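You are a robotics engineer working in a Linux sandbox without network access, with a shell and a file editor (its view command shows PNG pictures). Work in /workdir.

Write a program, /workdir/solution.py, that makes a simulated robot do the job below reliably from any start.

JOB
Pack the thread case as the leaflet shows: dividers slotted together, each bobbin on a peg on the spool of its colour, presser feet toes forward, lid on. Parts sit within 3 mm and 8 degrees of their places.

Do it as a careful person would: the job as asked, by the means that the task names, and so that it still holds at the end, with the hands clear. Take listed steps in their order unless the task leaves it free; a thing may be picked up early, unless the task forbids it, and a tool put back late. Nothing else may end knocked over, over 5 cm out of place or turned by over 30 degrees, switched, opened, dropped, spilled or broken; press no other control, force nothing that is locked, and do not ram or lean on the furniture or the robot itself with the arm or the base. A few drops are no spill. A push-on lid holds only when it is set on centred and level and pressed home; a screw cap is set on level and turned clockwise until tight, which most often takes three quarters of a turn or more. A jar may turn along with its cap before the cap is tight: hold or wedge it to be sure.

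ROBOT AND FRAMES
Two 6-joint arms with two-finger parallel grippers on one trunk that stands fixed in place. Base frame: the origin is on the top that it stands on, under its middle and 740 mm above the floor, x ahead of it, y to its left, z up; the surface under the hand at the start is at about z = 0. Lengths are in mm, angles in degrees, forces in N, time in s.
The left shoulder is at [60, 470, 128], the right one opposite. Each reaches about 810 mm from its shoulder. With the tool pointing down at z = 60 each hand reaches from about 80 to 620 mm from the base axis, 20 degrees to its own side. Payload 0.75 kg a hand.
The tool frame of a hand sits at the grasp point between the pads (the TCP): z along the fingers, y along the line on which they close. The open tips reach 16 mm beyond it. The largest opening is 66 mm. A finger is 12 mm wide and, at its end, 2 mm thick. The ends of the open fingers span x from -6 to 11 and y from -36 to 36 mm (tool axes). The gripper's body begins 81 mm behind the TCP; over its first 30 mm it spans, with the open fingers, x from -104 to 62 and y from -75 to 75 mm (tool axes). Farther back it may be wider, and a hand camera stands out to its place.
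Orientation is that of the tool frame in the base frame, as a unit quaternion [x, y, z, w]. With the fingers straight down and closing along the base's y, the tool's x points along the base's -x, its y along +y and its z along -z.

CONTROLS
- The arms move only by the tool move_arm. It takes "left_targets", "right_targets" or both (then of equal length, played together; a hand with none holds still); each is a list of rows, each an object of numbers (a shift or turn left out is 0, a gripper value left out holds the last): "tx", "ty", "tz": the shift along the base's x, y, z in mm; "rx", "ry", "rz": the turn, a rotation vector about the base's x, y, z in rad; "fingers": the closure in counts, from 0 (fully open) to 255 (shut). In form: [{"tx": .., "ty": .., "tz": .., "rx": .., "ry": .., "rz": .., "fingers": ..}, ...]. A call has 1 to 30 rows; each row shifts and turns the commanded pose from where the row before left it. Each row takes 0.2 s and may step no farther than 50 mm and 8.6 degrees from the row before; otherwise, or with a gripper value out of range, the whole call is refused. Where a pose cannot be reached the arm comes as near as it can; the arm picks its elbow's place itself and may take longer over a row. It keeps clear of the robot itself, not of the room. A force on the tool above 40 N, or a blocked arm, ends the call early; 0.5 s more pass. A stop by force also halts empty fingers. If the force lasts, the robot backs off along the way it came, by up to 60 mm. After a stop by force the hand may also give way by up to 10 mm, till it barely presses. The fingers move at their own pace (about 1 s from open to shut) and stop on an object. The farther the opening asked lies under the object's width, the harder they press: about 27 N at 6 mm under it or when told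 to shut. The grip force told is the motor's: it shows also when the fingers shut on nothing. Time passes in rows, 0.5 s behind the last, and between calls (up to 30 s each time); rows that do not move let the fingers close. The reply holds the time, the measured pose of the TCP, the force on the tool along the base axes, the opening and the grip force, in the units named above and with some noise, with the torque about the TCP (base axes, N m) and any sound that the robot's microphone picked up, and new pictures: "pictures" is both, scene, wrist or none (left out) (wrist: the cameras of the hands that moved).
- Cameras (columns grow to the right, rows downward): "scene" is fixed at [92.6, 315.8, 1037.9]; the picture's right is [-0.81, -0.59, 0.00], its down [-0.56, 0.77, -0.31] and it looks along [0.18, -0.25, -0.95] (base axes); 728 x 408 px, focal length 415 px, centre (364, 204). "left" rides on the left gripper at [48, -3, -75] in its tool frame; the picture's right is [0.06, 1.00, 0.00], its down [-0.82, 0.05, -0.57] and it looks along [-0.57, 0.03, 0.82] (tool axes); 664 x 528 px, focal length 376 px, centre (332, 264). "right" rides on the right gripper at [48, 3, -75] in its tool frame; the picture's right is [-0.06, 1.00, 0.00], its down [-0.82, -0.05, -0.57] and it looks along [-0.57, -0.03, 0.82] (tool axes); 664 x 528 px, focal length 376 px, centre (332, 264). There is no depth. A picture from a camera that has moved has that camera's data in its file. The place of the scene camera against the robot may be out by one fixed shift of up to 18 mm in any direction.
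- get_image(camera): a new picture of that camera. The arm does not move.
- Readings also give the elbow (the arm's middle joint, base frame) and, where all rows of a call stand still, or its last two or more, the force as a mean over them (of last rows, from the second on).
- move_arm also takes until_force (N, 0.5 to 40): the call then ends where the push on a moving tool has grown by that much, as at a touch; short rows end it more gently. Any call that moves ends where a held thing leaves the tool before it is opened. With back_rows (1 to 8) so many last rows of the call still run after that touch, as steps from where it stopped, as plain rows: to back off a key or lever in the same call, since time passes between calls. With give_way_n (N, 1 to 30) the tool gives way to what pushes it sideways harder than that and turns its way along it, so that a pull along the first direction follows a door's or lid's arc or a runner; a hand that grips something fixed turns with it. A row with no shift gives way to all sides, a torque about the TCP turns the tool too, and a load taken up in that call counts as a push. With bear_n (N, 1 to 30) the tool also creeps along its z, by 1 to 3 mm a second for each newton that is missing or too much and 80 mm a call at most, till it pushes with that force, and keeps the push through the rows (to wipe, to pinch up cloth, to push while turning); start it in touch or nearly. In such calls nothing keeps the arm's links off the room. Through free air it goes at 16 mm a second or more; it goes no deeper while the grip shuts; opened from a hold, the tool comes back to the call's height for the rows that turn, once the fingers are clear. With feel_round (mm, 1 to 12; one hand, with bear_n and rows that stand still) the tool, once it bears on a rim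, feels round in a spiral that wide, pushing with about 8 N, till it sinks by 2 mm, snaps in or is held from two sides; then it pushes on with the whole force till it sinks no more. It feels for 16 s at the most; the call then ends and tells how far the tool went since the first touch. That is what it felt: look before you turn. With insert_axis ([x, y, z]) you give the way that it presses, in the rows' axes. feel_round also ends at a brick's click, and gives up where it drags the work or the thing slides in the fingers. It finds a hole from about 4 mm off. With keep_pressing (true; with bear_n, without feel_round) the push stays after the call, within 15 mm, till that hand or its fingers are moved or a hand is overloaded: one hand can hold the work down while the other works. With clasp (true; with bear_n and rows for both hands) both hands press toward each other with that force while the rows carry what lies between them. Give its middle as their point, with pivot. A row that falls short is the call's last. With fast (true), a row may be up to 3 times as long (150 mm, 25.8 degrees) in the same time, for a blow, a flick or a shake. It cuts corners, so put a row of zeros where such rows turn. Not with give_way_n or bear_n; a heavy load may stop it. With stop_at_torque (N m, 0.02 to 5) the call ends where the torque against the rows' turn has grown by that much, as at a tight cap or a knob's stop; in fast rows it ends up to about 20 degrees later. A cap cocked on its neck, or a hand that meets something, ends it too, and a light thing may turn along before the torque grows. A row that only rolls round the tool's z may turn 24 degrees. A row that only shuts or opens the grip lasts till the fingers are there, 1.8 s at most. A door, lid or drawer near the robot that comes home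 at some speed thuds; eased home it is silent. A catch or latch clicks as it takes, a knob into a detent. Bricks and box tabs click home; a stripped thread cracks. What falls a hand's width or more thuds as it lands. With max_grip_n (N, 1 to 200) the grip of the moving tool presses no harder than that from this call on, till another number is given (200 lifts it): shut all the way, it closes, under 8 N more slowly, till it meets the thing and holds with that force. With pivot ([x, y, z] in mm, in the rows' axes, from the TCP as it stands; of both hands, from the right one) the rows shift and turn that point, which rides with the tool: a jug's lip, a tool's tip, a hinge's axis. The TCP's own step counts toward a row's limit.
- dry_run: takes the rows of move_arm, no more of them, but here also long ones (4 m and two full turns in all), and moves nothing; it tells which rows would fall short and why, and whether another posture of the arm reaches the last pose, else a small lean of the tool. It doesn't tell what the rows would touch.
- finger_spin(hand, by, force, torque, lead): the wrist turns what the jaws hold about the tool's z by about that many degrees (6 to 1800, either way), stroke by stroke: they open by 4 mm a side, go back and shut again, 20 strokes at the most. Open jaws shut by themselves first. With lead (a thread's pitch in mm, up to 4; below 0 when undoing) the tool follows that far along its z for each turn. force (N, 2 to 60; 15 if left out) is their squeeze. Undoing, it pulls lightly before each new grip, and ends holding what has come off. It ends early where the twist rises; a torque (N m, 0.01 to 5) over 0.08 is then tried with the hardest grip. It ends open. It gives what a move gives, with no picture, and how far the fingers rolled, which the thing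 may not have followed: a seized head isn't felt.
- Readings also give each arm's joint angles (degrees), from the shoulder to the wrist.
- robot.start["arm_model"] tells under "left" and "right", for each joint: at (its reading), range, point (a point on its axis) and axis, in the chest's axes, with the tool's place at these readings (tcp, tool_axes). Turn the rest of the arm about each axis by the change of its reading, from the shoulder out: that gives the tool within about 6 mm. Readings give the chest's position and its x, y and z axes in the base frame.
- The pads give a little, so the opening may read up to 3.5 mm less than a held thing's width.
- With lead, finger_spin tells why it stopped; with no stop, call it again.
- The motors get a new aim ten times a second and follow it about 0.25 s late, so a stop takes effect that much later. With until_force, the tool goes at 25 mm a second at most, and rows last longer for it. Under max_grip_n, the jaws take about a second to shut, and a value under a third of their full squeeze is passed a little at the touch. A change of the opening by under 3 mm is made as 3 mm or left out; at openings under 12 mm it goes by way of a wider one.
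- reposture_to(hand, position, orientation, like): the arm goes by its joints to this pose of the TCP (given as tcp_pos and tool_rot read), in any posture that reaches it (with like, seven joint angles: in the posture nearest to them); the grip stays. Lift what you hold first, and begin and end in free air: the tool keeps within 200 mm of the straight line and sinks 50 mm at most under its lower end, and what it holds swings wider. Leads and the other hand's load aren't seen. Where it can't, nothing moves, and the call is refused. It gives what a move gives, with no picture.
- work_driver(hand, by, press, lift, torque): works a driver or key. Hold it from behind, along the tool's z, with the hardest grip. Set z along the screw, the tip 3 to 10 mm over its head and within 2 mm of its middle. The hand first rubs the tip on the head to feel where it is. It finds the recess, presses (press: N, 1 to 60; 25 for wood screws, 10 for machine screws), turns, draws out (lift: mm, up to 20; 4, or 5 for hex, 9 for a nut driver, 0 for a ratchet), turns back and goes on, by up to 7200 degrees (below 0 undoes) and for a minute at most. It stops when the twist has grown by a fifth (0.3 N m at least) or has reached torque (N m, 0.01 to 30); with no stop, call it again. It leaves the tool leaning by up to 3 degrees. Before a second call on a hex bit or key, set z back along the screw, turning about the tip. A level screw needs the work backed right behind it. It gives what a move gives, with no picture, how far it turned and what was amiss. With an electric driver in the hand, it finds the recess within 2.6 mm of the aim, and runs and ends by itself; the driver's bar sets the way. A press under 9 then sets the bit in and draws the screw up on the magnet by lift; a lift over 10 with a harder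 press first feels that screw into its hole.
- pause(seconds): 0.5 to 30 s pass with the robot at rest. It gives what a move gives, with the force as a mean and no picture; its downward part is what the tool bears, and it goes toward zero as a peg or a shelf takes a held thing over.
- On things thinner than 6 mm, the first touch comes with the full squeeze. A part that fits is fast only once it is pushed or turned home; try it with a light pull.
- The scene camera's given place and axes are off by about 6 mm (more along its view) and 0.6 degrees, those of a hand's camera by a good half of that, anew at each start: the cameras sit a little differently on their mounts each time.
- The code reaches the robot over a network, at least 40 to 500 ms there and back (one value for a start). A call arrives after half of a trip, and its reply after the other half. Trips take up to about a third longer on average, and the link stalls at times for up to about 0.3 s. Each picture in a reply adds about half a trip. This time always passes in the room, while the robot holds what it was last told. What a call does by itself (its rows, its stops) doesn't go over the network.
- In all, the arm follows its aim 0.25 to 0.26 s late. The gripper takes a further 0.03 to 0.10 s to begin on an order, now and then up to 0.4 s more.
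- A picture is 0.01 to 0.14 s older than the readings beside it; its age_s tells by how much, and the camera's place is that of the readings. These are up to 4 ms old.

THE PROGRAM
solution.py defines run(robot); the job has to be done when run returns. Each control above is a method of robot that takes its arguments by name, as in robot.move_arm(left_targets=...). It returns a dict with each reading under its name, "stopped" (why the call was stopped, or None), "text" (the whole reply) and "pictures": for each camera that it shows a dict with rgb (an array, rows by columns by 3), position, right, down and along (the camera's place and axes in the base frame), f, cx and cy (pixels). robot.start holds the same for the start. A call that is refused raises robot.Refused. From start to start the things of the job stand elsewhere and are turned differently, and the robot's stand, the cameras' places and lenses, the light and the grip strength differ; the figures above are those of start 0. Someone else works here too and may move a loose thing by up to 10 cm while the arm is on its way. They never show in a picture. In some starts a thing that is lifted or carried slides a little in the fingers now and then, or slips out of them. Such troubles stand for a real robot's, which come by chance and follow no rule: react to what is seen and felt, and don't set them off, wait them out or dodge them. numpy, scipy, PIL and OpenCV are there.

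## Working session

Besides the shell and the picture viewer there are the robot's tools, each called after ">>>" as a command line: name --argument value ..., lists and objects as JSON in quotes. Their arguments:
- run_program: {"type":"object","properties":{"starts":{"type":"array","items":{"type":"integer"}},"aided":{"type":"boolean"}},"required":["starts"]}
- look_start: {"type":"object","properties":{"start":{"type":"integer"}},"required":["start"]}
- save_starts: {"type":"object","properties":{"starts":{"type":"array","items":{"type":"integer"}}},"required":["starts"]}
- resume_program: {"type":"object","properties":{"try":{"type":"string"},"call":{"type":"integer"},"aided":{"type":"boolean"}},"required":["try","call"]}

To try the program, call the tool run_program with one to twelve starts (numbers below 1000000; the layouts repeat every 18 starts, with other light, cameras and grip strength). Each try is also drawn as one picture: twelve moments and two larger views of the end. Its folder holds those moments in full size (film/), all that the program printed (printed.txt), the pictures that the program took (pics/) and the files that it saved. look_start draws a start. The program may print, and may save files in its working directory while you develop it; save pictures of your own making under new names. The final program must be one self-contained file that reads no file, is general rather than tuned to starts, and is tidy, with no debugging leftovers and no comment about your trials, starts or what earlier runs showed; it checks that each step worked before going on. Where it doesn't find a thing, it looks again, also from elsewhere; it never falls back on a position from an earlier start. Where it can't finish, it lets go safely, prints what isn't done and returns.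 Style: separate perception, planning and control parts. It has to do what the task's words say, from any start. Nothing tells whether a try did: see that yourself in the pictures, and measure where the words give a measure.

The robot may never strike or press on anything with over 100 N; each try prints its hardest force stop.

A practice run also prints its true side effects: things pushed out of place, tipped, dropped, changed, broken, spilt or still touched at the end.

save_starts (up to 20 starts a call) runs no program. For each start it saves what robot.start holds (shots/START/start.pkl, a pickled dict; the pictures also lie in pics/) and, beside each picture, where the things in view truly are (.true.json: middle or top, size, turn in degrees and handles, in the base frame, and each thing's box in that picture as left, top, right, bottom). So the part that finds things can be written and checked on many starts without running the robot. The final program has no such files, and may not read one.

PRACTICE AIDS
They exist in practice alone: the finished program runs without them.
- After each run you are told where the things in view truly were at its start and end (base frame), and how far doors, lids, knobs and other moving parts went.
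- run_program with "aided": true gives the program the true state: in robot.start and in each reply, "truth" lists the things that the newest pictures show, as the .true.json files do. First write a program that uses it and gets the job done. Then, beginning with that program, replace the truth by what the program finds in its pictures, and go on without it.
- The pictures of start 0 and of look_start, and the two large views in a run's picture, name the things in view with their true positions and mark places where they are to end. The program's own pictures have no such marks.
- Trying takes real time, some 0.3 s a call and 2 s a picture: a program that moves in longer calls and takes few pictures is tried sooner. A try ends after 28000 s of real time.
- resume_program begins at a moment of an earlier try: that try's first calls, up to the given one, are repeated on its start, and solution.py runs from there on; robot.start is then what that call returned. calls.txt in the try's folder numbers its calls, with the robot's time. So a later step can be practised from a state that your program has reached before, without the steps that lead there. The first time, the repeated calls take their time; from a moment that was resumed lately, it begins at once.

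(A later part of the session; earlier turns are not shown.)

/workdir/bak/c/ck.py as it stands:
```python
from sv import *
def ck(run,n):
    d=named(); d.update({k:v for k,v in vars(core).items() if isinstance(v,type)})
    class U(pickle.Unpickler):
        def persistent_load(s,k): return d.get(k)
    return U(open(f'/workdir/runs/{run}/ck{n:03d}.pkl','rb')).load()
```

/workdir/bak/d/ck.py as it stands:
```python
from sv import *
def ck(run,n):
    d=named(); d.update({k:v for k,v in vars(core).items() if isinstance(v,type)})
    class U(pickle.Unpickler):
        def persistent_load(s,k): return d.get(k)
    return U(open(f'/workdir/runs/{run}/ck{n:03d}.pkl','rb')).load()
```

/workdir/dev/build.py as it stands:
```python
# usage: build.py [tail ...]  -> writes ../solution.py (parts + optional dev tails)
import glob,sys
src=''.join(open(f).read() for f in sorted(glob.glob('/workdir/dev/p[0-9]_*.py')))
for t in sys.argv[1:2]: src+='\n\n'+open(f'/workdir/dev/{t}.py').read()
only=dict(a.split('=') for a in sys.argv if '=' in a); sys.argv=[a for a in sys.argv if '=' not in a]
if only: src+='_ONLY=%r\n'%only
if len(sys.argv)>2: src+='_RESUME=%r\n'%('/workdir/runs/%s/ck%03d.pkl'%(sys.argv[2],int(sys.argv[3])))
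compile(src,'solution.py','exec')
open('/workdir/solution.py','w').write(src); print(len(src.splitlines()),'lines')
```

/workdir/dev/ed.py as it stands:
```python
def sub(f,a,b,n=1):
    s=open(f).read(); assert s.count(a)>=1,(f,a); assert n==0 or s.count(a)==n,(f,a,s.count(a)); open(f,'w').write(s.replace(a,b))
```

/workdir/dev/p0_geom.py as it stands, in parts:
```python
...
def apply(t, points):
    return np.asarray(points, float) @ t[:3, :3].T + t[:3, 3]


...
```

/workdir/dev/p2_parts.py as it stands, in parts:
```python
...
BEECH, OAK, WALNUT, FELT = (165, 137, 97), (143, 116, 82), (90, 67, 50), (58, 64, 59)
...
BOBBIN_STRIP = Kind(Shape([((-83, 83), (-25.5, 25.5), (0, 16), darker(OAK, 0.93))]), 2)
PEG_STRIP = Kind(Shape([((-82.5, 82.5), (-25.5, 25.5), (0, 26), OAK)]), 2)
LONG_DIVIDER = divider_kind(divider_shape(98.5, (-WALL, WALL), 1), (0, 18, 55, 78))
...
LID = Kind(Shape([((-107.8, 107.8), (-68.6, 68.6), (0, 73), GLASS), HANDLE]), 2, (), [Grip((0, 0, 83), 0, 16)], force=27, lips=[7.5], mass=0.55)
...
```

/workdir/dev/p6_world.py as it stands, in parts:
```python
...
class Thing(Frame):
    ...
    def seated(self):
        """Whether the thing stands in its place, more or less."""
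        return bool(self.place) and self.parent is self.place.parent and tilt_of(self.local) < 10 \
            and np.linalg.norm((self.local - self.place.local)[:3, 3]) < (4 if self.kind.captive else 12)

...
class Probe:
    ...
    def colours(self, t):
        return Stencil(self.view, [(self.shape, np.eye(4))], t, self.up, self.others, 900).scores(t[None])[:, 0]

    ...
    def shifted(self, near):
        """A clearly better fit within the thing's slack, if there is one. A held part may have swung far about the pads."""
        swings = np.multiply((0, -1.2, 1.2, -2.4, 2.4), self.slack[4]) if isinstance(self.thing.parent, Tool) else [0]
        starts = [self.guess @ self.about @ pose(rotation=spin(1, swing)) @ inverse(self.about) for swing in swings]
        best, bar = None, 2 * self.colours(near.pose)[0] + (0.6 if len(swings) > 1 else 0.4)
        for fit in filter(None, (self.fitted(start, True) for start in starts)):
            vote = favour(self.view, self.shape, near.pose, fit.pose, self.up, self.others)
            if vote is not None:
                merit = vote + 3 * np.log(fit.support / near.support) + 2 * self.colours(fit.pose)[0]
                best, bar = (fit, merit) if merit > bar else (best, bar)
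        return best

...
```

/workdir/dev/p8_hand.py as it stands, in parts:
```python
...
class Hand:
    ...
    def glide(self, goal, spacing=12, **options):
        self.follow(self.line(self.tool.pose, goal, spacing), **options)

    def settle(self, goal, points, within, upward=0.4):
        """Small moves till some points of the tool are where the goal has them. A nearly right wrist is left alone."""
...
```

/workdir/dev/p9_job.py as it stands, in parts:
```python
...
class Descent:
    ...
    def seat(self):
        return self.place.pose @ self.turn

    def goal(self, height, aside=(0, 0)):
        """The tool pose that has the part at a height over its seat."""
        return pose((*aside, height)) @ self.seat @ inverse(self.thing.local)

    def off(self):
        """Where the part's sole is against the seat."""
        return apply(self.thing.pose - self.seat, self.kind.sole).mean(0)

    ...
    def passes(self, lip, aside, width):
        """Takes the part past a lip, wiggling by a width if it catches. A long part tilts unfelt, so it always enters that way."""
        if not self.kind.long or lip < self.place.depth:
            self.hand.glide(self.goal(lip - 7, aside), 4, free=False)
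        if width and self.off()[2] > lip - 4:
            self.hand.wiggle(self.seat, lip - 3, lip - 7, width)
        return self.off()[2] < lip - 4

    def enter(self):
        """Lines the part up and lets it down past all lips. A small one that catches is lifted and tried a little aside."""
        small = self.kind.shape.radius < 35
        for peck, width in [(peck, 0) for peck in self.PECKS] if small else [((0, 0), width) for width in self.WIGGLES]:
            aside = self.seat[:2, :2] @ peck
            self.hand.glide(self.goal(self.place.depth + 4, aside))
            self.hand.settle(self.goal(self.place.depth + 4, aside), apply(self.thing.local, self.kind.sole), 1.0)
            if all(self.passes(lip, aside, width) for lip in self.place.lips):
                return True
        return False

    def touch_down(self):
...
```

```bash
cd /workdir/dev && cat > t.py <<'EOF'
from ed import sub
sub('p2_parts.py', "((-82.5, 82.5), (-25.5, 25.5), (0, 26), OAK)", "((-82, 82), (-27.7, 27.7), (0, 26), OAK)")
sub('p6_world.py', '''        """A clearly better fit within the thing's slack, if there is one. A held part may have swung far about the pads."""
        swings''', '''        """A clearly better fit within the thing's slack, if there is one. A held part may have swung far about the pads."""
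        match, weight = self.colours(near.pose)
        if self.thing.seated() and self.thing.kind is not LID and weight < 5:
            return None
        swings''')
sub('p6_world.py', "best, bar = None, 2 * self.colours(near.pose)[0] + (0.6", "best, bar = None, 2 * match + (0.6")
sub('p9_job.py', '''        small = self.kind.shape.radius < 35
        for peck, width in [(peck, 0) for peck in self.PECKS] if small else [((0, 0), width) for width in self.WIGGLES]:
            aside = self.seat[:2, :2] @ peck
            self.hand.glide(self.goal(self.place.depth + 4, aside))
            self.hand.settle(self.goal(self.place.depth + 4, aside), apply(self.thing.local, self.kind.sole), 1.0)
            if all(self.passes(lip, aside, width) for lip in self.place.lips):
                return True
        return False
''', '''        small, top = self.kind.shape.radius < 35, self.place.depth
        for peck, width in [(peck, 0) for peck in self.PECKS] if small else [((0, 0), width) for width in self.WIGGLES]:
            aside = self.seat[:2, :2] @ peck
            self.hand.glide(self.goal(top + 4, aside))
            self.hand.settle(self.goal(top + 4, aside), apply(self.thing.local, self.kind.sole), 1.0)
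            if all(self.passes(lip, aside, width) for lip in self.place.lips):
                return True
            top = max(self.place.depth, self.off()[2])
        return False
''')
EOF
python t.py && python build.py x_rec && mkdir -p ../bak/f && cp p*.py x_rec.py ../bak/f/ && cat x_rec.py | head -150; cat par.sh
```

```text
2542 lines
# ---- development only: records every reply and logs the steps, so that a try can be replayed offline
import pickle as _pk, traceback as _tb, time as _time, re as _re, builtins as _bi
np.set_printoptions(suppress=True,linewidth=200,precision=1)
class _Rec:
    def __init__(s,robot):
        s.r=robot; s.start=robot.start; s.Refused=robot.Refused; s.live=type(robot).__name__!='Player'; s.n=0; s.pics=0
        s.log=open('log.txt' if s.live or 'sim_' in _os.getcwd() else '/tmp/replay_log.txt','w'); s.f=None; s.ovl=s.live and open('ovl.pkl','wb'); s.put('start',{},robot.start)
    def put(s,name,kw,rep):
        s.last=rep; s.pics+=bool(rep.get('pictures'))
        if not s.live: return
        if s.n%100==0: s.f=open('rec%02d.pkl'%(s.n//100),'wb')
        d=dict(rep); d['pictures']={k:{**p,'rgb':cv2.imencode('.png',np.ascontiguousarray(p['rgb']),[cv2.IMWRITE_PNG_COMPRESSION,1])[1]} for k,p in (rep.get('pictures') or {}).items()}
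        _pk.dump((name,kw,d),s.f); s.f.flush()
    def __getattr__(s,name):
        f=getattr(s.r,name)
        def call(**kw):
            rep=f(**kw); s.n+=1; s.put(name,kw,rep)
            if rep.get('stopped'): _log('STOPPED',rep['stopped'])
            for l in rep['text'].splitlines():
                if _re.search('sound|heard|thud|click',l) and not _re.search(': *none',l,_re.I): _log('SOUND',l[:150])
            return rep
        return call
def _log(*a): _bi.print(REC.n,*a,file=REC.log,flush=True)
def print(*a): _log('!!',*a); _bi.print(REC.n,*a)
def _f(v): return '['+' '.join('%.1f'%x for x in v)+']'
def _wrap(cls,name,after=None,before=None):
    f=getattr(cls,name)
    def g(self,*a,**k):
        b=before(self,*a,**k) if before else None
        r=f(self,*a,**k)
        if after: after(self,r,b,*a,**k)
        return r
    setattr(cls,name,g)
_M={}
_wrap(Probe,'nearest',lambda P,r,b:_M.update(near=r))
_wrap(Probe,'shifted',lambda P,r,b,n:_M.update(wide=r))
_wrap(Probe,'colours',lambda P,r,b,t:_M.get('od') or _M.update(col=r))
_wrap(Probe,'outdone',lambda P,r,b,*a:_M.update(far=r),lambda *a:_M.update(od=1))
_FOUND=[]
_wrap(World,'sightings',lambda W,r,b,*a:_FOUND.extend(r))
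def _m0(W,v,th,*a,**k): _M.clear(); return W.belief.guess(v.camera,th)[0]
def _m1(W,r,b,v,th,loose=False,wary=False):
    if loose or wary or th.kind is CASE:
        d=inverse(b)@W.belief.guess(v.camera,th)[0]; n,w=_M.get('near'),_M.get('wide')
        _log('   m',th.name,r,'%.2f %.2f w%.0f%s%s'%((w or n).match if n else 0,*_M['col'],' SHIFT %.2f/%d>%.2f/%d'%(n.match,n.count,w.match,w.count) if w else '',' FAR'*bool(_M.get('far'))) if 'col' in _M else '-',_f(step_of(d)) if r else '')
        t=inverse(v.camera.pose)@th.pose; P=visible_edges(v,th.kind.shape,t,W.bodies(v.camera,th),W.table_in(v)[:3,2],600)[0]
        if REC.live: _pk.dump((REC.n,th.name,v.project(apply(t,P)).astype('f4'),v.project(apply(t,th.kind.shape.hull)).astype('f4')),REC.ovl); REC.ovl.flush()
_wrap(World,'measure',_m1,_m0)
def _truth(th):
    nm={'case':'thread case','peg':'bobbin peg'}.get(th.name,th.name.replace(' foot',' presser foot') if th.name.endswith('foot') else th.name)
    c=[np.array(t['centre']) for t in REC.last.get('truth') or [] if t['name']==nm]; m=apply(th.pose,th.kind.shape.middle)
    return min((x-m for x in c),key=np.linalg.norm) if c else None
def _wb(H,r,b,v,hand,pl,wary):
    if isinstance(pl.parent,Thing):
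        a,c=_truth(hand.held),_truth(pl.parent)
        if a is not None and c is not None: _log('   true-est',_f(a-c))
_wrap(Handler,'watch_both',_wb)
_wrap(Hand,'wiggle',lambda h,r,b,seat,top,bottom,w:_log('   wiggle miss',_f((h.held.pose-raised(seat,bottom))[:3,3]),'F',_f(REC.last[h.side+'_ft_force'])))
def _named():
    d={k:v for k,v in globals().items() if isinstance(v,Kind) or isinstance(v,type) and v.__module__==Kind.__module__}
    for n in ('SPOOLS','BOBBINS','FEET'): d.update({n+c:k for c,k in globals()[n].items()})
    d['robot']=REC; return d
def _save(J,th,pl):
    ids={id(v):k for k,v in _named().items()}
    class P(_pk.Pickler):
        def persistent_id(s,o): return ids.get(id(o))
    for h in J.hands: h.picture=None
    _log('BRING',th.name,'clock',REC.last.get('clock'),'cpu %d real %d'%(_time.process_time(),_time.time()-_T0))
    if REC.live:
        with open('ck%03d.pkl'%REC.n,'wb') as f: P(f).dump(J)
def _load(path):
    d=_named()
    class U(_pk.Unpickler):
        def persistent_load(s,k): return d[k]
    return U(open(path,'rb')).load()
_wrap(Job,'bring',None,_save)
def _off(th): o=inverse(th.place.pose)@th.pose; return _f(np.r_[apply(o-np.eye(4),(0,0,th.kind.shape.middle[2])),tilt_of(o),wrap(yaw_of(o),360/len(th.kind.turns))*(not th.kind.shape.round)])
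_wrap(Job,'inspect',lambda J,r,b:_log('INSPECT',*['%s%s'%(t.name[0]+t.name.split()[-1][:2],_f((t.pose-t.ideal())[:2,3])) for t in J.contents],[t.name for t in r]))
import os as _os
_ONLY={}; _bring=Job.bring
def _b2(J,th,pl):
    if _re.search(_ONLY.get(_os.getcwd().split('start')[-1],''),th.name): return _bring(J,th,pl)
    th.place=pl; Job.inspect=lambda J:[]
Job.bring=_b2
_RESUME=None; _T0=_time.time()
_wrap(World,'find',lambda W,r,b,th,views,*a,**k:_log('find',th.name,len(views),'%.2f'%r,[(round(float(s.score),2),*s.pose[:2,3].round().astype(int).tolist(),round(tilt_of(s.pose))) for s in sorted(_FOUND,key=lambda s:-s.score)[:1 if r>.75 else 3]]),lambda *a,**k:_FOUND.clear())
_wrap(Handler,'pick',lambda H,r,b,th,h:_log(' picked gap %.1f'%h.hand.gap,_f(step_of(h.grasp@th.local))),
      lambda H,th,h:_log('PICK',th.name,h.hand.side,'cost %.1f'%h.cost,_f(th.pose[:3,3]),'grip',_f(h.grip.point),h.grip.yaw,'lean %.0f'%(180-tilt_of(th.pose@h.grasp)),'to',getattr(h.place.parent,'name','table')))
_wrap(Handler,'put',lambda H,r,th,hand,pl,**k:_log(' put off',_f(np.r_[(inverse(pl.pose)@th.pose)[:3,3],tilt_of(inverse(pl.pose)@th.pose),wrap(yaw_of(inverse(pl.pose)@th.pose),360/len(th.kind.turns))])),lambda H,hand,pl,**k:hand.held)
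def _g1(h,r,b,goal,*a,**k):
    if k.get('free') is False: _log('   g miss',_f((h.tool.pose-goal)[:3,3]),'F',_f(REC.last[h.side+'_ft_force']))
_wrap(Hand,'glide',_g1)
_wrap(Hand,'settle',lambda h,r,n,goal,P,*w:_log('   settle',REC.n-n,*[_f(x) for x in apply(h.tool.pose-goal,P)]),lambda h,*a:REC.n)
# ---- events for the shadow replay
def _things(J): return [J.case,J.lid,J.leaflet,J.block,*J.cans,*J.dividers,*J.pegs,*J.spools,*J.bobbins,*J.feet,*J.holders,J.world.table,J.world,J.handler,J.world.belief,*J.hands,J.world.wall,J]
_EV=dict(f=None,depth=0,views=0)
def _event(cls,name):
    f=getattr(cls,name)
    def g(self,*a,**k):
        if _EV['f'] and not _EV['depth']:
            ids={id(o):i for i,o in enumerate(_things(JOB))}
            class P(_pk.Pickler):
                def persistent_id(s,o): return ('view',o.tag) if isinstance(o,View) else 'Place' if o is Place else ids.get(id(o))
            P(_EV['f']).dump((REC.n,self,name,() if name in('read','overhead_view') else a,k,[t.lost for t in _things(JOB)[:24]],[t.place for t in _things(JOB)[:24]])); _EV['f'].flush()
        _EV['depth']+=1
        try: r=f(self,*a,**k)
        finally: _EV['depth']-=1
        if name.endswith('_view'): r.tag=REC.n
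        return r
    setattr(cls,name,g)
for _c,_ns in ((Hand,'read hold'),(World,'hand_view overhead_view kept discard measure find take_up set jostled set_down square_up'),(Handler,'watch watch_both watch_place check'),(Belief,'attach')):
    for _n in _ns.split():
        if hasattr(_c,_n): _event(_c,_n)
_wrap(World,'face_case',lambda W,r,b,*a:_log('LABEL %.0f'%r))
_wrap(Descent,'passes',lambda D,r,b,lip,aside,w:r or w or _log('   peck failed',_f(aside)))
_wrap(Planner,'opening',lambda P,r,b,h:_log('   opening +%.0f'%(r-h.gap)))
_survey,_run=surveyed_job,run
def surveyed_job(robot):
    global JOB
    JOB=_load(_RESUME) if _RESUME else _survey(robot)
    if REC.live: _EV['f']=open('events.pkl','wb')
    return JOB
_fill=Job.fill
def _f2(J,things,spots):
    done=[t for t in things if _RESUME and J.in_place(t)]
    left=[s for s in spots if not any(t.place.parent is s[0] and np.allclose(t.place.local,s[1]) for t in done)]
    if left: _fill(J,[t for t in things if t not in done],left)
Job.fill=_f2
def _lid_truth(J):
    if not REC.last.get('truth') or not J.lid.seated(): return
    for h in J.hands: J.scout.park(h); h.snap()
    h=J.hands[0]; J.scout.parked.discard(h); eye=J.world.overhead.pose[:3,3]
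    for x,y in ((-110,60),(110,60),(-70,90),(70,90),(0,120),(-150,0)):
        with contextlib.suppress(Setback):
            p=apply(J.case.pose,(x,y,60)); p=p+(eye-p)*.3
            h.follow(J.planner.route(h,J.planner.within_reach(h,heading(p-(0,0,100),-60,0)),h.gap))
            T={t['name']:t for t in REC.get_image(camera='scene')['truth']}
            if any('lid' in k for k in T): break
    _log('TRUTH',len(T),{k:[t[a] for a in ('centre','yaw','tilt','foot_top_z')] for k,t in T.items() if 'lid' in k or 'tin' in k or 'case' in k})
_wrap(Job,'wind_up',None,_lid_truth)
_wrap(Handler,'level',lambda H,r,b,h:_log('LEVEL',_f(step_of(inverse(b)@h.held.local))),lambda H,h:h.held.local)
def run(robot):
    global REC
    REC=_Rec(robot)
    try: _run(REC)
    except EOFError: raise
    except Exception: print(' | '.join(l.strip() for l in _tb.format_exc().splitlines() if l.strip(' ^~'))[-330:]); _log(_tb.format_exc())
    import resource as _rs
    print('pics',REC.pics,'cpu %.0f'%_time.process_time(),'real %d'%(_time.time()-_T0),'MB',_rs.getrusage(0).ru_maxrss//1000)
#!/bin/bash
# par.sh script a b : runs script with two argument lists in parallel
export OMP_NUM_THREADS=1 OPENBLAS_NUM_THREADS=1
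python $1 $2 > /tmp/o1 2>&1 &
python $1 $3 > /tmp/o2 2>&1; wait; cat /tmp/o1 /tmp/o2
```

```bash
cd /workdir/dev && time ./par.sh sim.py 3 11:5:s 2>&1 | tail -60
```

```text
3 BAD 7 ['foot block', 'oil bottle'] 267c 151s 251 no clear way for the left hand; 253 no clear way for the left hand; 255 no clear way for the left hand; 256 no clear way for the left hand; 257 no clear way for the left hand; 258 no clear way for the left hand; 259 no clear way for the left hand; 260 no clear way for the left hand; 261 no clear way for the left hand; 262 no clear way for the left hand; 263 the foot block could not be put in its place; 266 Not in place: foot block, oil bottle, pin tin, gold foot, white foot, black foot, lid
11:5:s OK 359c 206s 329 slid black foot; 358 The thread case is packed.
real	3m26.838s
user	5m55.259s
sys	0m0.719s
```

```bash
cd /workdir/dev && ls -t ../runs | head -3; ./lg sim_3 240 256 2>/dev/null || grep -n "^24\|^25" ../runs/sim_3*/log.txt | head -50; cat ck.py; cat p1_arm.py
```

```text
sim_11_5_s
sim_3
022_start75
240 g miss [.8 .7 2.3] F [0 0 0]
241 m purple bobbin .78 .91 w26 [-.1 0 .1 .1 .2 0]
241 m case .90 .95 w5 [.1 0 .1 0 0 0]
241 m purple spool .67 .90 w15 [.1 .1 .1 .1 0 0]
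241 m peg .82 .66 w1 [0 -.1 -.2 0 0 0]
241 opening +14
245 m case .93 .90 w13 [-.1 0 0 0 0 0]
245 m purple spool .71 .83 w15 [-.1 -.2 .1 0 0 0]
245 m peg .55 .59 w0 [0 0 -.1 0 0 0]
245 m purple bobbin .70 .84 w37 [-.1 -.6 .1 0 .2 0]
245 put off [.1 -.1 0 .1 0]
245 PICK foot block left cost 8.6 [46.5 -165.1 .1] grip [0 0 34.0] 90 lean 15 to case
246 m foot block .96 .98 w40 [0 -.3 .8 -.1 -.1 -.1]
247 m foot block .96 .99 w40 [.2 -.1 .1 0 -.1 0]
249 settle 1 [-.1 -.3 1.0]
251 g miss [-1.7 .1 -.6] F [0 0 0]
251 picked gap 58.2 [0 .3 -1.3 .1 0 0]
251 !! no clear way for the left hand
253 g miss [1.5 -.4 -.1] F [0 0 0]
253 !! no clear way for the left hand
255 g miss [-1.3 -.2 -.3] F [0 0 0]
255 !! no clear way for the left hand
256 !! no clear way for the left hand
from sv import *
def ck(run,n):
    d=named(); d.update({k:v for k,v in vars(core).items() if isinstance(v,type)})
    d["_c"]=Belief
    class U(pickle.Unpickler):
        def persistent_load(s,k): return d.get(k)
    return U(open(f'/workdir/runs/{run}/ck{n:03d}.pkl','rb')).load()


# ============================================================================
# The arm's kinematics
# ============================================================================

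class Linkage:
    """Joint angles <-> tool pose, for an arm with a turning base, two links and a ball wrist."""

    UPPER, FORE, HAND = np.array([60.0, 0, 300]), 300.0, 199.7
    STRAIGHT = 11.3
    TOOL = np.array([[0, 0, 1.0], [0, 1, 0], [-1, 0, 0]])
    BALLS = np.array([(3, 31, 4, 30), (3, -31, 4, 30), (-2, 38, -44, 46), (-2, -38, -44, 46),
                      (-2, 54, -85, 44), (-2, -54, -85, 44), (57, 0, -78, 20), (0, 0, -170, 55)])

    def __init__(self, start, side):
        model = start['arm_model'][side]
        self.shoulder = np.round(np.add(model['point'][1], start['chest position']))
        self.sense = np.sign(model['axis'][0][2])
        self.low, self.high = np.delete(model['range'], 2, 0).T
        self.payload = 0.0

    def frames(self, q):
        """The tool's pose, and each joint's place and axis."""
        s = self.sense
        upper = spin(2, s * q[0]) @ spin(1, q[1])
        fore = upper @ spin(1, q[2] - 90)
        bent = fore @ spin(0, s * q[3]) @ spin(1, q[4])
        elbow = self.shoulder + upper @ self.UPPER
        wrist = elbow + self.FORE * fore[:, 0]
        tool = pose(wrist + self.HAND * bent[:, 0], bent @ spin(0, s * q[5]) @ self.TOOL)
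        places = np.array([self.shoulder, self.shoulder, elbow, wrist, wrist, wrist])
        axes = np.array([(0, 0, s), upper[:, 1], upper[:, 1], s * fore[:, 0], bent[:, 1], s * bent[:, 0]])
        return tool, places, axes

    def tool(self, q):
        return self.frames(q)[0]

    def slopes(self, q):
        """The tool's step in base axes for one degree of each joint."""
        tool, places, axes = self.frames(q)
        return np.vstack([np.cross(axes, tool[:3, 3] - places).T * np.pi / 180, axes.T])

    def loads(self, q):
        """The torques (N m) that weight puts on the joints, roughly."""
        tool, places, axes = self.frames(q)
        masses = ((2, 0.8, 0.2 * places[1] + 0.8 * places[2]), (3, 0.8, 0.4 * places[2] + 0.6 * places[3]),
                  (6, 0.8, apply(tool, (-12, 0, -80))), (6, self.payload, tool[:3, 3]))
        return sum((np.arange(6) < joints) * (np.cross(centre - places, (0, 0, -9.81e-3 * mass)) * axes).sum(1)
                   for joints, mass, centre in masses)

    def allows(self, q, bend):
        """Whether the joints are within their ranges, with the elbow bent by so much at least."""
        return ((q > self.low + 3) & (q < self.high - 3)).all(-1) & (q[..., 2] > self.STRAIGHT + bend)

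    def base_room(self, q):
        """How far the gripper, taken as some generous balls, is from the arm's base. The robot lets it come no nearer than 0."""
        x, y, z = (apply(self.tool(q), self.BALLS[:, :3]) - self.shoulder * (1, 1, 0)).T
        return (np.hypot(np.maximum(np.hypot(x, y) - 96, 0), np.maximum(z - 75, 0)) - self.BALLS[:, 3]).min()

    def pulled_in(self, tool):
        """The tool pose, drawn toward the shoulder as far as is needed to reach it."""
        x, y, z = tool[:3, 3] - self.HAND * tool[:3, 2] - self.shoulder
        share = min(np.sqrt(max(585 ** 2 - z * z, 0)) / np.hypot(x, y), 1)
        return pose((x * (share - 1), y * (share - 1), 0)) @ tool

    def angles(self, tools):
        """Joint angles for one or many tool poses; NaN where the wrist is beyond reach."""
        turn = tools[..., :3, :3] @ self.TOOL.T
        x, y, z = np.moveaxis(tools[..., :3, 3] - self.HAND * turn[..., 0] - self.shoulder, -1, 0)
        upper, lean = np.linalg.norm(self.UPPER), np.arctan2(self.UPPER[0], self.UPPER[2])
        fold = (x * x + y * y + z * z - upper ** 2 - self.FORE ** 2) / (2 * upper * self.FORE)
        bend = np.arccos(np.where(np.abs(fold) < 1, fold, np.nan))
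        rise = np.arctan2(z, np.hypot(x, y)) + np.arctan2(self.FORE * np.sin(bend), upper + self.FORE * fold)
        bearing, dip = np.arctan2(y, x), bend - rise
        ca, sa, cd, sd = np.cos(bearing), np.sin(bearing), np.cos(dip), np.sin(dip)
        fore = np.stack([np.stack(row, -1) for row in
                         ((ca * cd, sa * cd, -sd), (-sa, ca, 0 * sa), (ca * sd, sa * sd, cd))], -2)
        m, s = fore @ turn, self.sense
        return np.degrees(np.stack([s * bearing, np.pi / 2 - rise - lean, bend + lean,
                                    s * np.arctan2(m[..., 1, 0], -m[..., 2, 0]), np.arccos(np.clip(m[..., 0, 0], -1, 1)),
                                    s * np.arctan2(m[..., 0, 1], m[..., 0, 2])], -1))
```

```bash
cd /workdir/dev && ls ../runs/sim_3/ | head -30; grep -n "PICK\|BRING" ../runs/sim_3/log.txt | tail -30; sed -n 1,200p sim.py | tail -90
```

```text
log.txt
34:21 BRING long divider clock 54 cpu 30 real 30
35:21 PICK long divider left cost 0.1 [519.4 330.0 10.2] grip [0.0 0.0 14.0] 0 lean 0 to case
55:37 BRING short divider clock 88 cpu 37 real 37
56:37 PICK short divider left cost 0.7 [478.7 329.6 10.2] grip [-16.0 0.0 14.0] 0 lean 0 to case
76:53 BRING short divider clock 128 cpu 42 real 42
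77:53 PICK short divider left cost 1.0 [438.3 328.9 10.0] grip [-16.0 0.0 14.0] 0 lean 7 to case
97:69 BRING red spool clock 161 cpu 48 real 48
98:69 PICK red spool left cost 0.5 [470.8 451.4 -0.1] grip [0.0 0.0 38.0] 0 lean 15 to case
123:91 PICK red spool right cost 0.0 [344.3 -41.6 6.4] grip [0.0 0.0 38.0] 0 lean 0 to case
143:107 BRING teal spool clock 226 cpu 70 real 71
144:107 PICK teal spool left cost 0.1 [330.1 270.2 0.2] grip [0.0 0.0 38.0] 0 lean 0 to case
164:126 BRING purple spool clock 258 cpu 81 real 81
165:126 PICK purple spool left cost 0.0 [369.4 423.8 0.0] grip [0.0 0.0 38.0] 0 lean 0 to case
185:143 BRING peg clock 286 cpu 92 real 92
186:143 PICK peg left cost 2.6 [498.0 60.9 10.3] grip [0.0 0.0 23.7] 0 lean 15 to purple spool
213:160 BRING peg clock 310 cpu 103 real 104
214:160 PICK peg left cost 0.4 [256.2 164.4 0.2] grip [0.0 0.0 23.7] 0 lean 0 to teal spool
237:175 BRING peg clock 333 cpu 111 real 112
238:175 PICK peg left cost 1.6 [507.5 187.1 0.3] grip [0.0 0.0 23.7] 0 lean 15 to red spool
261:192 BRING red bobbin clock 359 cpu 118 real 119
262:192 PICK red bobbin left cost 1.3 [175.1 188.9 24.2] grip [0.0 0.0 4.0] 0 lean 15 to peg
297:215 BRING teal bobbin clock 393 cpu 126 real 127
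298:215 PICK teal bobbin left cost 0.4 [124.5 293.1 24.4] grip [0.0 0.0 4.0] 0 lean 0 to peg
327:230 BRING purple bobbin clock 418 cpu 135 real 135
328:230 PICK purple bobbin left cost 0.3 [149.9 240.6 24.2] grip [0.0 0.0 4.0] 0 lean 0 to peg
357:245 BRING foot block clock 441 cpu 142 real 143
358:245 PICK foot block left cost 8.6 [46.5 -165.1 0.1] grip [0.0 0.0 34.0] 90 lean 15 to case
        for i in range(300):
            c=pose(t0[:3,3]); t=pose((*s.g.uniform(-.7,.7,2)*(far+i/3),0))@c@standing(0,0,0,s.g.uniform(-turn,turn))@inverse(c)@t0; P=apply(t,o.kind.skin); P[:,2]=9
            if R.room(np.eye(4)[None],P)[0]==5 and 60<t[0,3]<560 and -420<t[1,3]<500: s.set(o,t); return True
    def tool(s,h): return h.L.tool(h.q+h.err)@pose((3,0,0))
    def render(s,cam,p,h=None):
        H,W=p['rgb'].shape[:2]; f=p['f']; c=np.array([p['cx'],p['cy']])-.5; im=np.empty((H,W,3),'f4'); im[:]=TABLE; Z=np.full((H,W),np.inf); ic=inverse(cam)
        for o in sorted(s.T,key=lambda o:o.kind is LID):
            t=ic@o.t
            for k,pc in enumerate(pieces(o.kind.shape)):
                P=apply(t,pc.hull)
                if (P[:,2]<20).all(): continue
                px=np.clip(P[:,:2]/np.maximum(P[:,2:],20)*f+c,-9e3,9e3); m=np.zeros((H,W),'u1'); hull=cv2.convexHull(px.round().astype('i4'))
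                if (px.max(0)<0).any() or (px.min(0)>(W,H)).any(): continue
                cv2.fillConvexPoly(m,hull,1); cv2.polylines(m,[hull],True,1,3); y,x=np.nonzero(m)
                if not len(y): continue
                d,n,col=pc.cast(inverse(t)[:3,3],np.c_[(x-c[0])/f,(y-c[1])/f,np.ones(len(x))]@t[:3,:3]); w=d<Z[y,x]; a=.4 if o.kind is LID and k==0 else 1
                im[y[w],x[w]]=(1-a)*im[y[w],x[w]]+a*(np.exp(shaded(col[w]*(.85 if a<1 else 1),n[w],o.t[2,:3]))-14); Z[y[w],x[w]]=d[w]
        for side in (-1,1) if h else ():
            P=apply(inverse(h.mount),finger_outline(h.gap,side)); q=P[:,:2]/P[:,2:]*f+c; a,b=q[1]+unit(q[0]-q[1])*900,q[3]+unit(q[4]-q[3])*900
            cv2.fillPoly(im,[np.round(np.array([q[1],q[2],q[3],b,(a[0],b[1]),a])*16).astype('i4')],(35,35,35),shift=4)
        im=cv2.GaussianBlur(im,(0,0),.7)+s.g.normal(0,2,(H,W,1))
        return {**p,'rgb':np.clip(im,0,255).astype('u1')}
    def reply(s,cam=None,stopped=None,text=''):
        s.n+=1; d={'stopped':stopped,'text':text,'clock':round(s.clock),'pictures':{}}
        for k,h in s.H.items():
            t=h.L.tool(h.q); d.update({k+'_tcp_pos':t[:3,3],k+'_tool_rot':Rotation.from_matrix(t[:3,:3]).as_quat(),k+'_joint angles':np.insert(h.q,2,0),k+'_finger_gap':h.gap,k+'_ft_force':[0,0,0]})
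        if cam: h=s.H.get(cam); d['pictures'][cam]=s.render(s.tool(h)@h.mount if h else s.scene,s.st['pictures'][cam],h)
        return d
    def pause(s,seconds): return s.reply()
    def get_image(s,camera): return s.reply(camera)
    def reposture_to(s,hand,position,orientation,like): s.H[hand].cmd=pose(position,Rotation.from_quat(orientation).as_matrix()); return s.reply()
    def support(s,o,t):
        up=tilt_of(t)<12
        for n,z,r in {'peg':[('spool',41.9,2+3*(t[2,3]<60)),('spool',58,20),('peg strip',10,90)],'bobbin':[('peg',24.3,1.2+3*(t[2,3]<82)),('peg',38,11),('bobbin strip',24,80)],'foot':[('block',28.3,30)],'lid':[('case',22,20)],'divider':[('rack',10,60)]}.get(o.name.split()[-1],[])*up:
            for b in s.by(n):
                l=(inverse(b.t)@t)[:2,3]
                if np.linalg.norm(l)<r and (np.abs(l)<b.kind.shape.hull[:,:2].max(0)).all(): return b,z
        c=s.by('case')[0]
        return (c,6) if (np.abs((inverse(c.t)@t)[:2,3])<(100,61)).all() else (None,0)
    def release(s,h):
        o,h.held=h.held,None; o.on,z=s.support(o,o.t); fall=apply(o.t,o.kind.shape.hull)[:,2].min()-z-(o.on.t[2,3] if o.on else 0); sh=o.kind.shape
        ups=[(r@u)[2,:3] for r in o.kind.rests for u in o.kind.turns]; up=max(ups,key=lambda u:u@o.t[2,:3]); R=Rotation.align_vectors([(0,0,1)],[o.t[:3,:3]@up])[0]
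        if fall>4 or R.magnitude()>.2: s.note('%s let fall %.0fmm %.0fdeg'%(o.name,fall,np.degrees(R.magnitude())))
        c=pose(apply(o.t,sh.middle*(1,1,tilt_of(o.t)>30))); t=c@pose(rotation=R.as_matrix())@inverse(c)@o.t; t=raised(t,z-apply(t,sh.hull)[:,2].min())
        if o.on and o.on.kind.shape.round and z!=58: t[:2,3]=o.on.t[:2,3]; t[2,3]=z+o.on.t[2,3]
        elif o.on: t[2,3]+=o.on.t[2,3]
        s.set(o,t)
    def move_arm(s,left_targets=None,right_targets=None,pictures='none',**k):
        side='left' if left_targets else 'right'; h=s.H[side]; g=s.g; rows=left_targets or right_targets; stop=None; text=''; assert len(rows)<=30
        if 'm' in s.fl and len(rows)>12 and s.n>24 and g.random()<.06:
            o=g.choice([o for o in s.T if not o.on and (o.kind.grips or o.kind is CASE) and o is not h.held]+s.by('case')*3); s.shove(o,g.uniform(10,100),15) and s.note('moved '+o.name)
        for r in rows:
            d=np.array([r.get(a,0) for a in ('tx','ty','tz','rx','ry','rz')]); assert np.linalg.norm(d[:3])<=50 and np.linalg.norm(d[3:])<=.15; s.clock+=.2
            c=pose(h.cmd[:3,3]+d[:3],Rotation.from_rotvec(d[3:]).as_matrix()@h.cmd[:3,:3]); a=h.L.angles(c)
            if not h.L.allows(a,1): text='out of reach'; break
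            h.cmd=c; h.L.payload=h.held.kind.mass if h.held else 0; ld=h.L.loads(a); a=a+Hand.DROOP+Hand.DROOP_BY_LOAD*ld; pl=Hand.PLAY+Hand.PLAY_BY_LOAD*np.abs(ld)
            if d.any(): h.q=np.clip(h.q,a-pl,a+pl)+g.normal(size=6)*.06
            if h.held:
                o=h.held; t=s.tool(h)@h.rel; b,z=s.support(o,t); low=z+(b.t[2,3] if b else 0)-apply(t,o.kind.shape.hull)[:,2].min()
                if low>0: h.q=h.L.angles(raised(h.L.tool(h.q),low))
                if low<-25 and 's' in s.fl and g.random()<.004: B=pose(BITE); h.rel=B@nudge(g.normal(size=6)*(2,0,1,0,7,0)+(0,0,2,0,0,0))@inverse(B)@h.rel; s.note('slid '+o.name)
                s.set(o,s.tool(h)@h.rel)
                if low<-25 and 'd' in s.fl and g.random()<.003 and o.kind is not LID and ('divider' not in o.name or 'D' in s.fl):
                    h.held=None; i=g.integers(len(o.kind.rests)); s.shove(o,40,180,standing(*o.t[:2,3])@o.kind.rests[i]); s.note('dropped %s rest %d'%(o.name,i)); h.gap=0; stop='the held thing left the tool'; break
            if 'fingers' in r:
                want=65.9*(1-r['fingers']/255); T=s.tool(h)
                if h.held and want>h.gap+1: s.release(h)
                for o in s.T if want<h.gap and not h.held else ():
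                    if o.kind.grips and np.linalg.norm(o.t[:3,3]-T[:3,3])<150:
                        t=inverse(o.t)@T; ds=[min(o.kind.shape.cast(apply(t,(x,-sg*(h.gap/2+.5),z)),sg*t[None,:3,1])[0][0] for x in (-4,0,4) for z in (15.5,13,10,6,0)) for sg in (1,-1)]; w=h.gap+1-sum(ds)
                        if w>want: o.on=None; h.held=o; s.set(o,T@pose((0,(ds[1]-ds[0])/2,0))@inverse(T)@o.t); h.rel=inverse(T)@o.t; h.gap=w-.8; break
                if not h.held: h.gap=want
            P=apply(s.tool(h),np.vstack(gripper_points(round(h.gap))))
            if P[:,2].min()<-1: s.note('HIT table')
            for o in s.T:
                if not s.rides(o,h.held) and inside(o.kind.shape,apply(inverse(o.t),P),1): s.note('HIT '+o.name)
                if h.held and not s.rides(o,h.held) and inside(o.kind.shape,apply(inverse(o.t)@h.held.t,h.held.kind.shape.hull),2.5) and o is not s.support(h.held,h.held.t)[0]: s.note('LOAD HIT '+o.name)
        s.clock+=.8
        return s.reply(side if pictures=='wrist' else None,stop,text)
if __name__=='__main__':
    for a in sys.argv[1].split(','):
        lay,seed,fl=(a.split(':')+['0',''][len(a.split(':'))-1:])[:3]; t0=time.time(); d='/workdir/runs/sim_'+a.replace(':','_'); os.makedirs(d,exist_ok=True); os.chdir(d)
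        p=Player(int(lay),int(seed),fl); out=[]
        def pr(*x): S['_log']('!!',*x); out.append('%d %s'%(S['REC'].n,' '.join(map(str,x))))
        S['print']=pr; S['run'](p); c=p.by('case')[0]; bad=[]
        G={'long divider':[(0,0,6,0)],'short divider':[(x,0,6,90) for x in (-33.5,33.5)],'peg':[(x,31,47.9,0) for x in (-67,0,67)],'foot block':[(0,-28.5,6,0)],'oil bottle':[(-67,-31,6,0)],'pin tin':[(67,-31,6,0)],'lid':[(0,0,22,0)]}
        for i,(col,ft) in enumerate(zip(SPOOLS,FEET),-1): G.update({col+' spool':[(67*i,31,6,0)],col+' bobbin':[(67*i,31,72.2,0)],ft+' foot':[(19*i,-28.5,34.3,0)]})
        for o in p.T:
            if o.name in G and not any(np.linalg.norm((e:=step_of(inverse(c.t@standing(*g))@o.t@u))[:3])<3.5 and np.linalg.norm(e[3:])<9 for g in G[o.name] for u in o.kind.turns): bad.append(o.name)
        print(a,'OK' if not bad else 'BAD %d %s'%(len(bad),bad[:2]),'%dc %ds'%(p.n,time.time()-t0),'; '.join(sorted(p.ev+out[:-1],key=lambda x:int(x.split()[0])))[-700:],flush=True)
```

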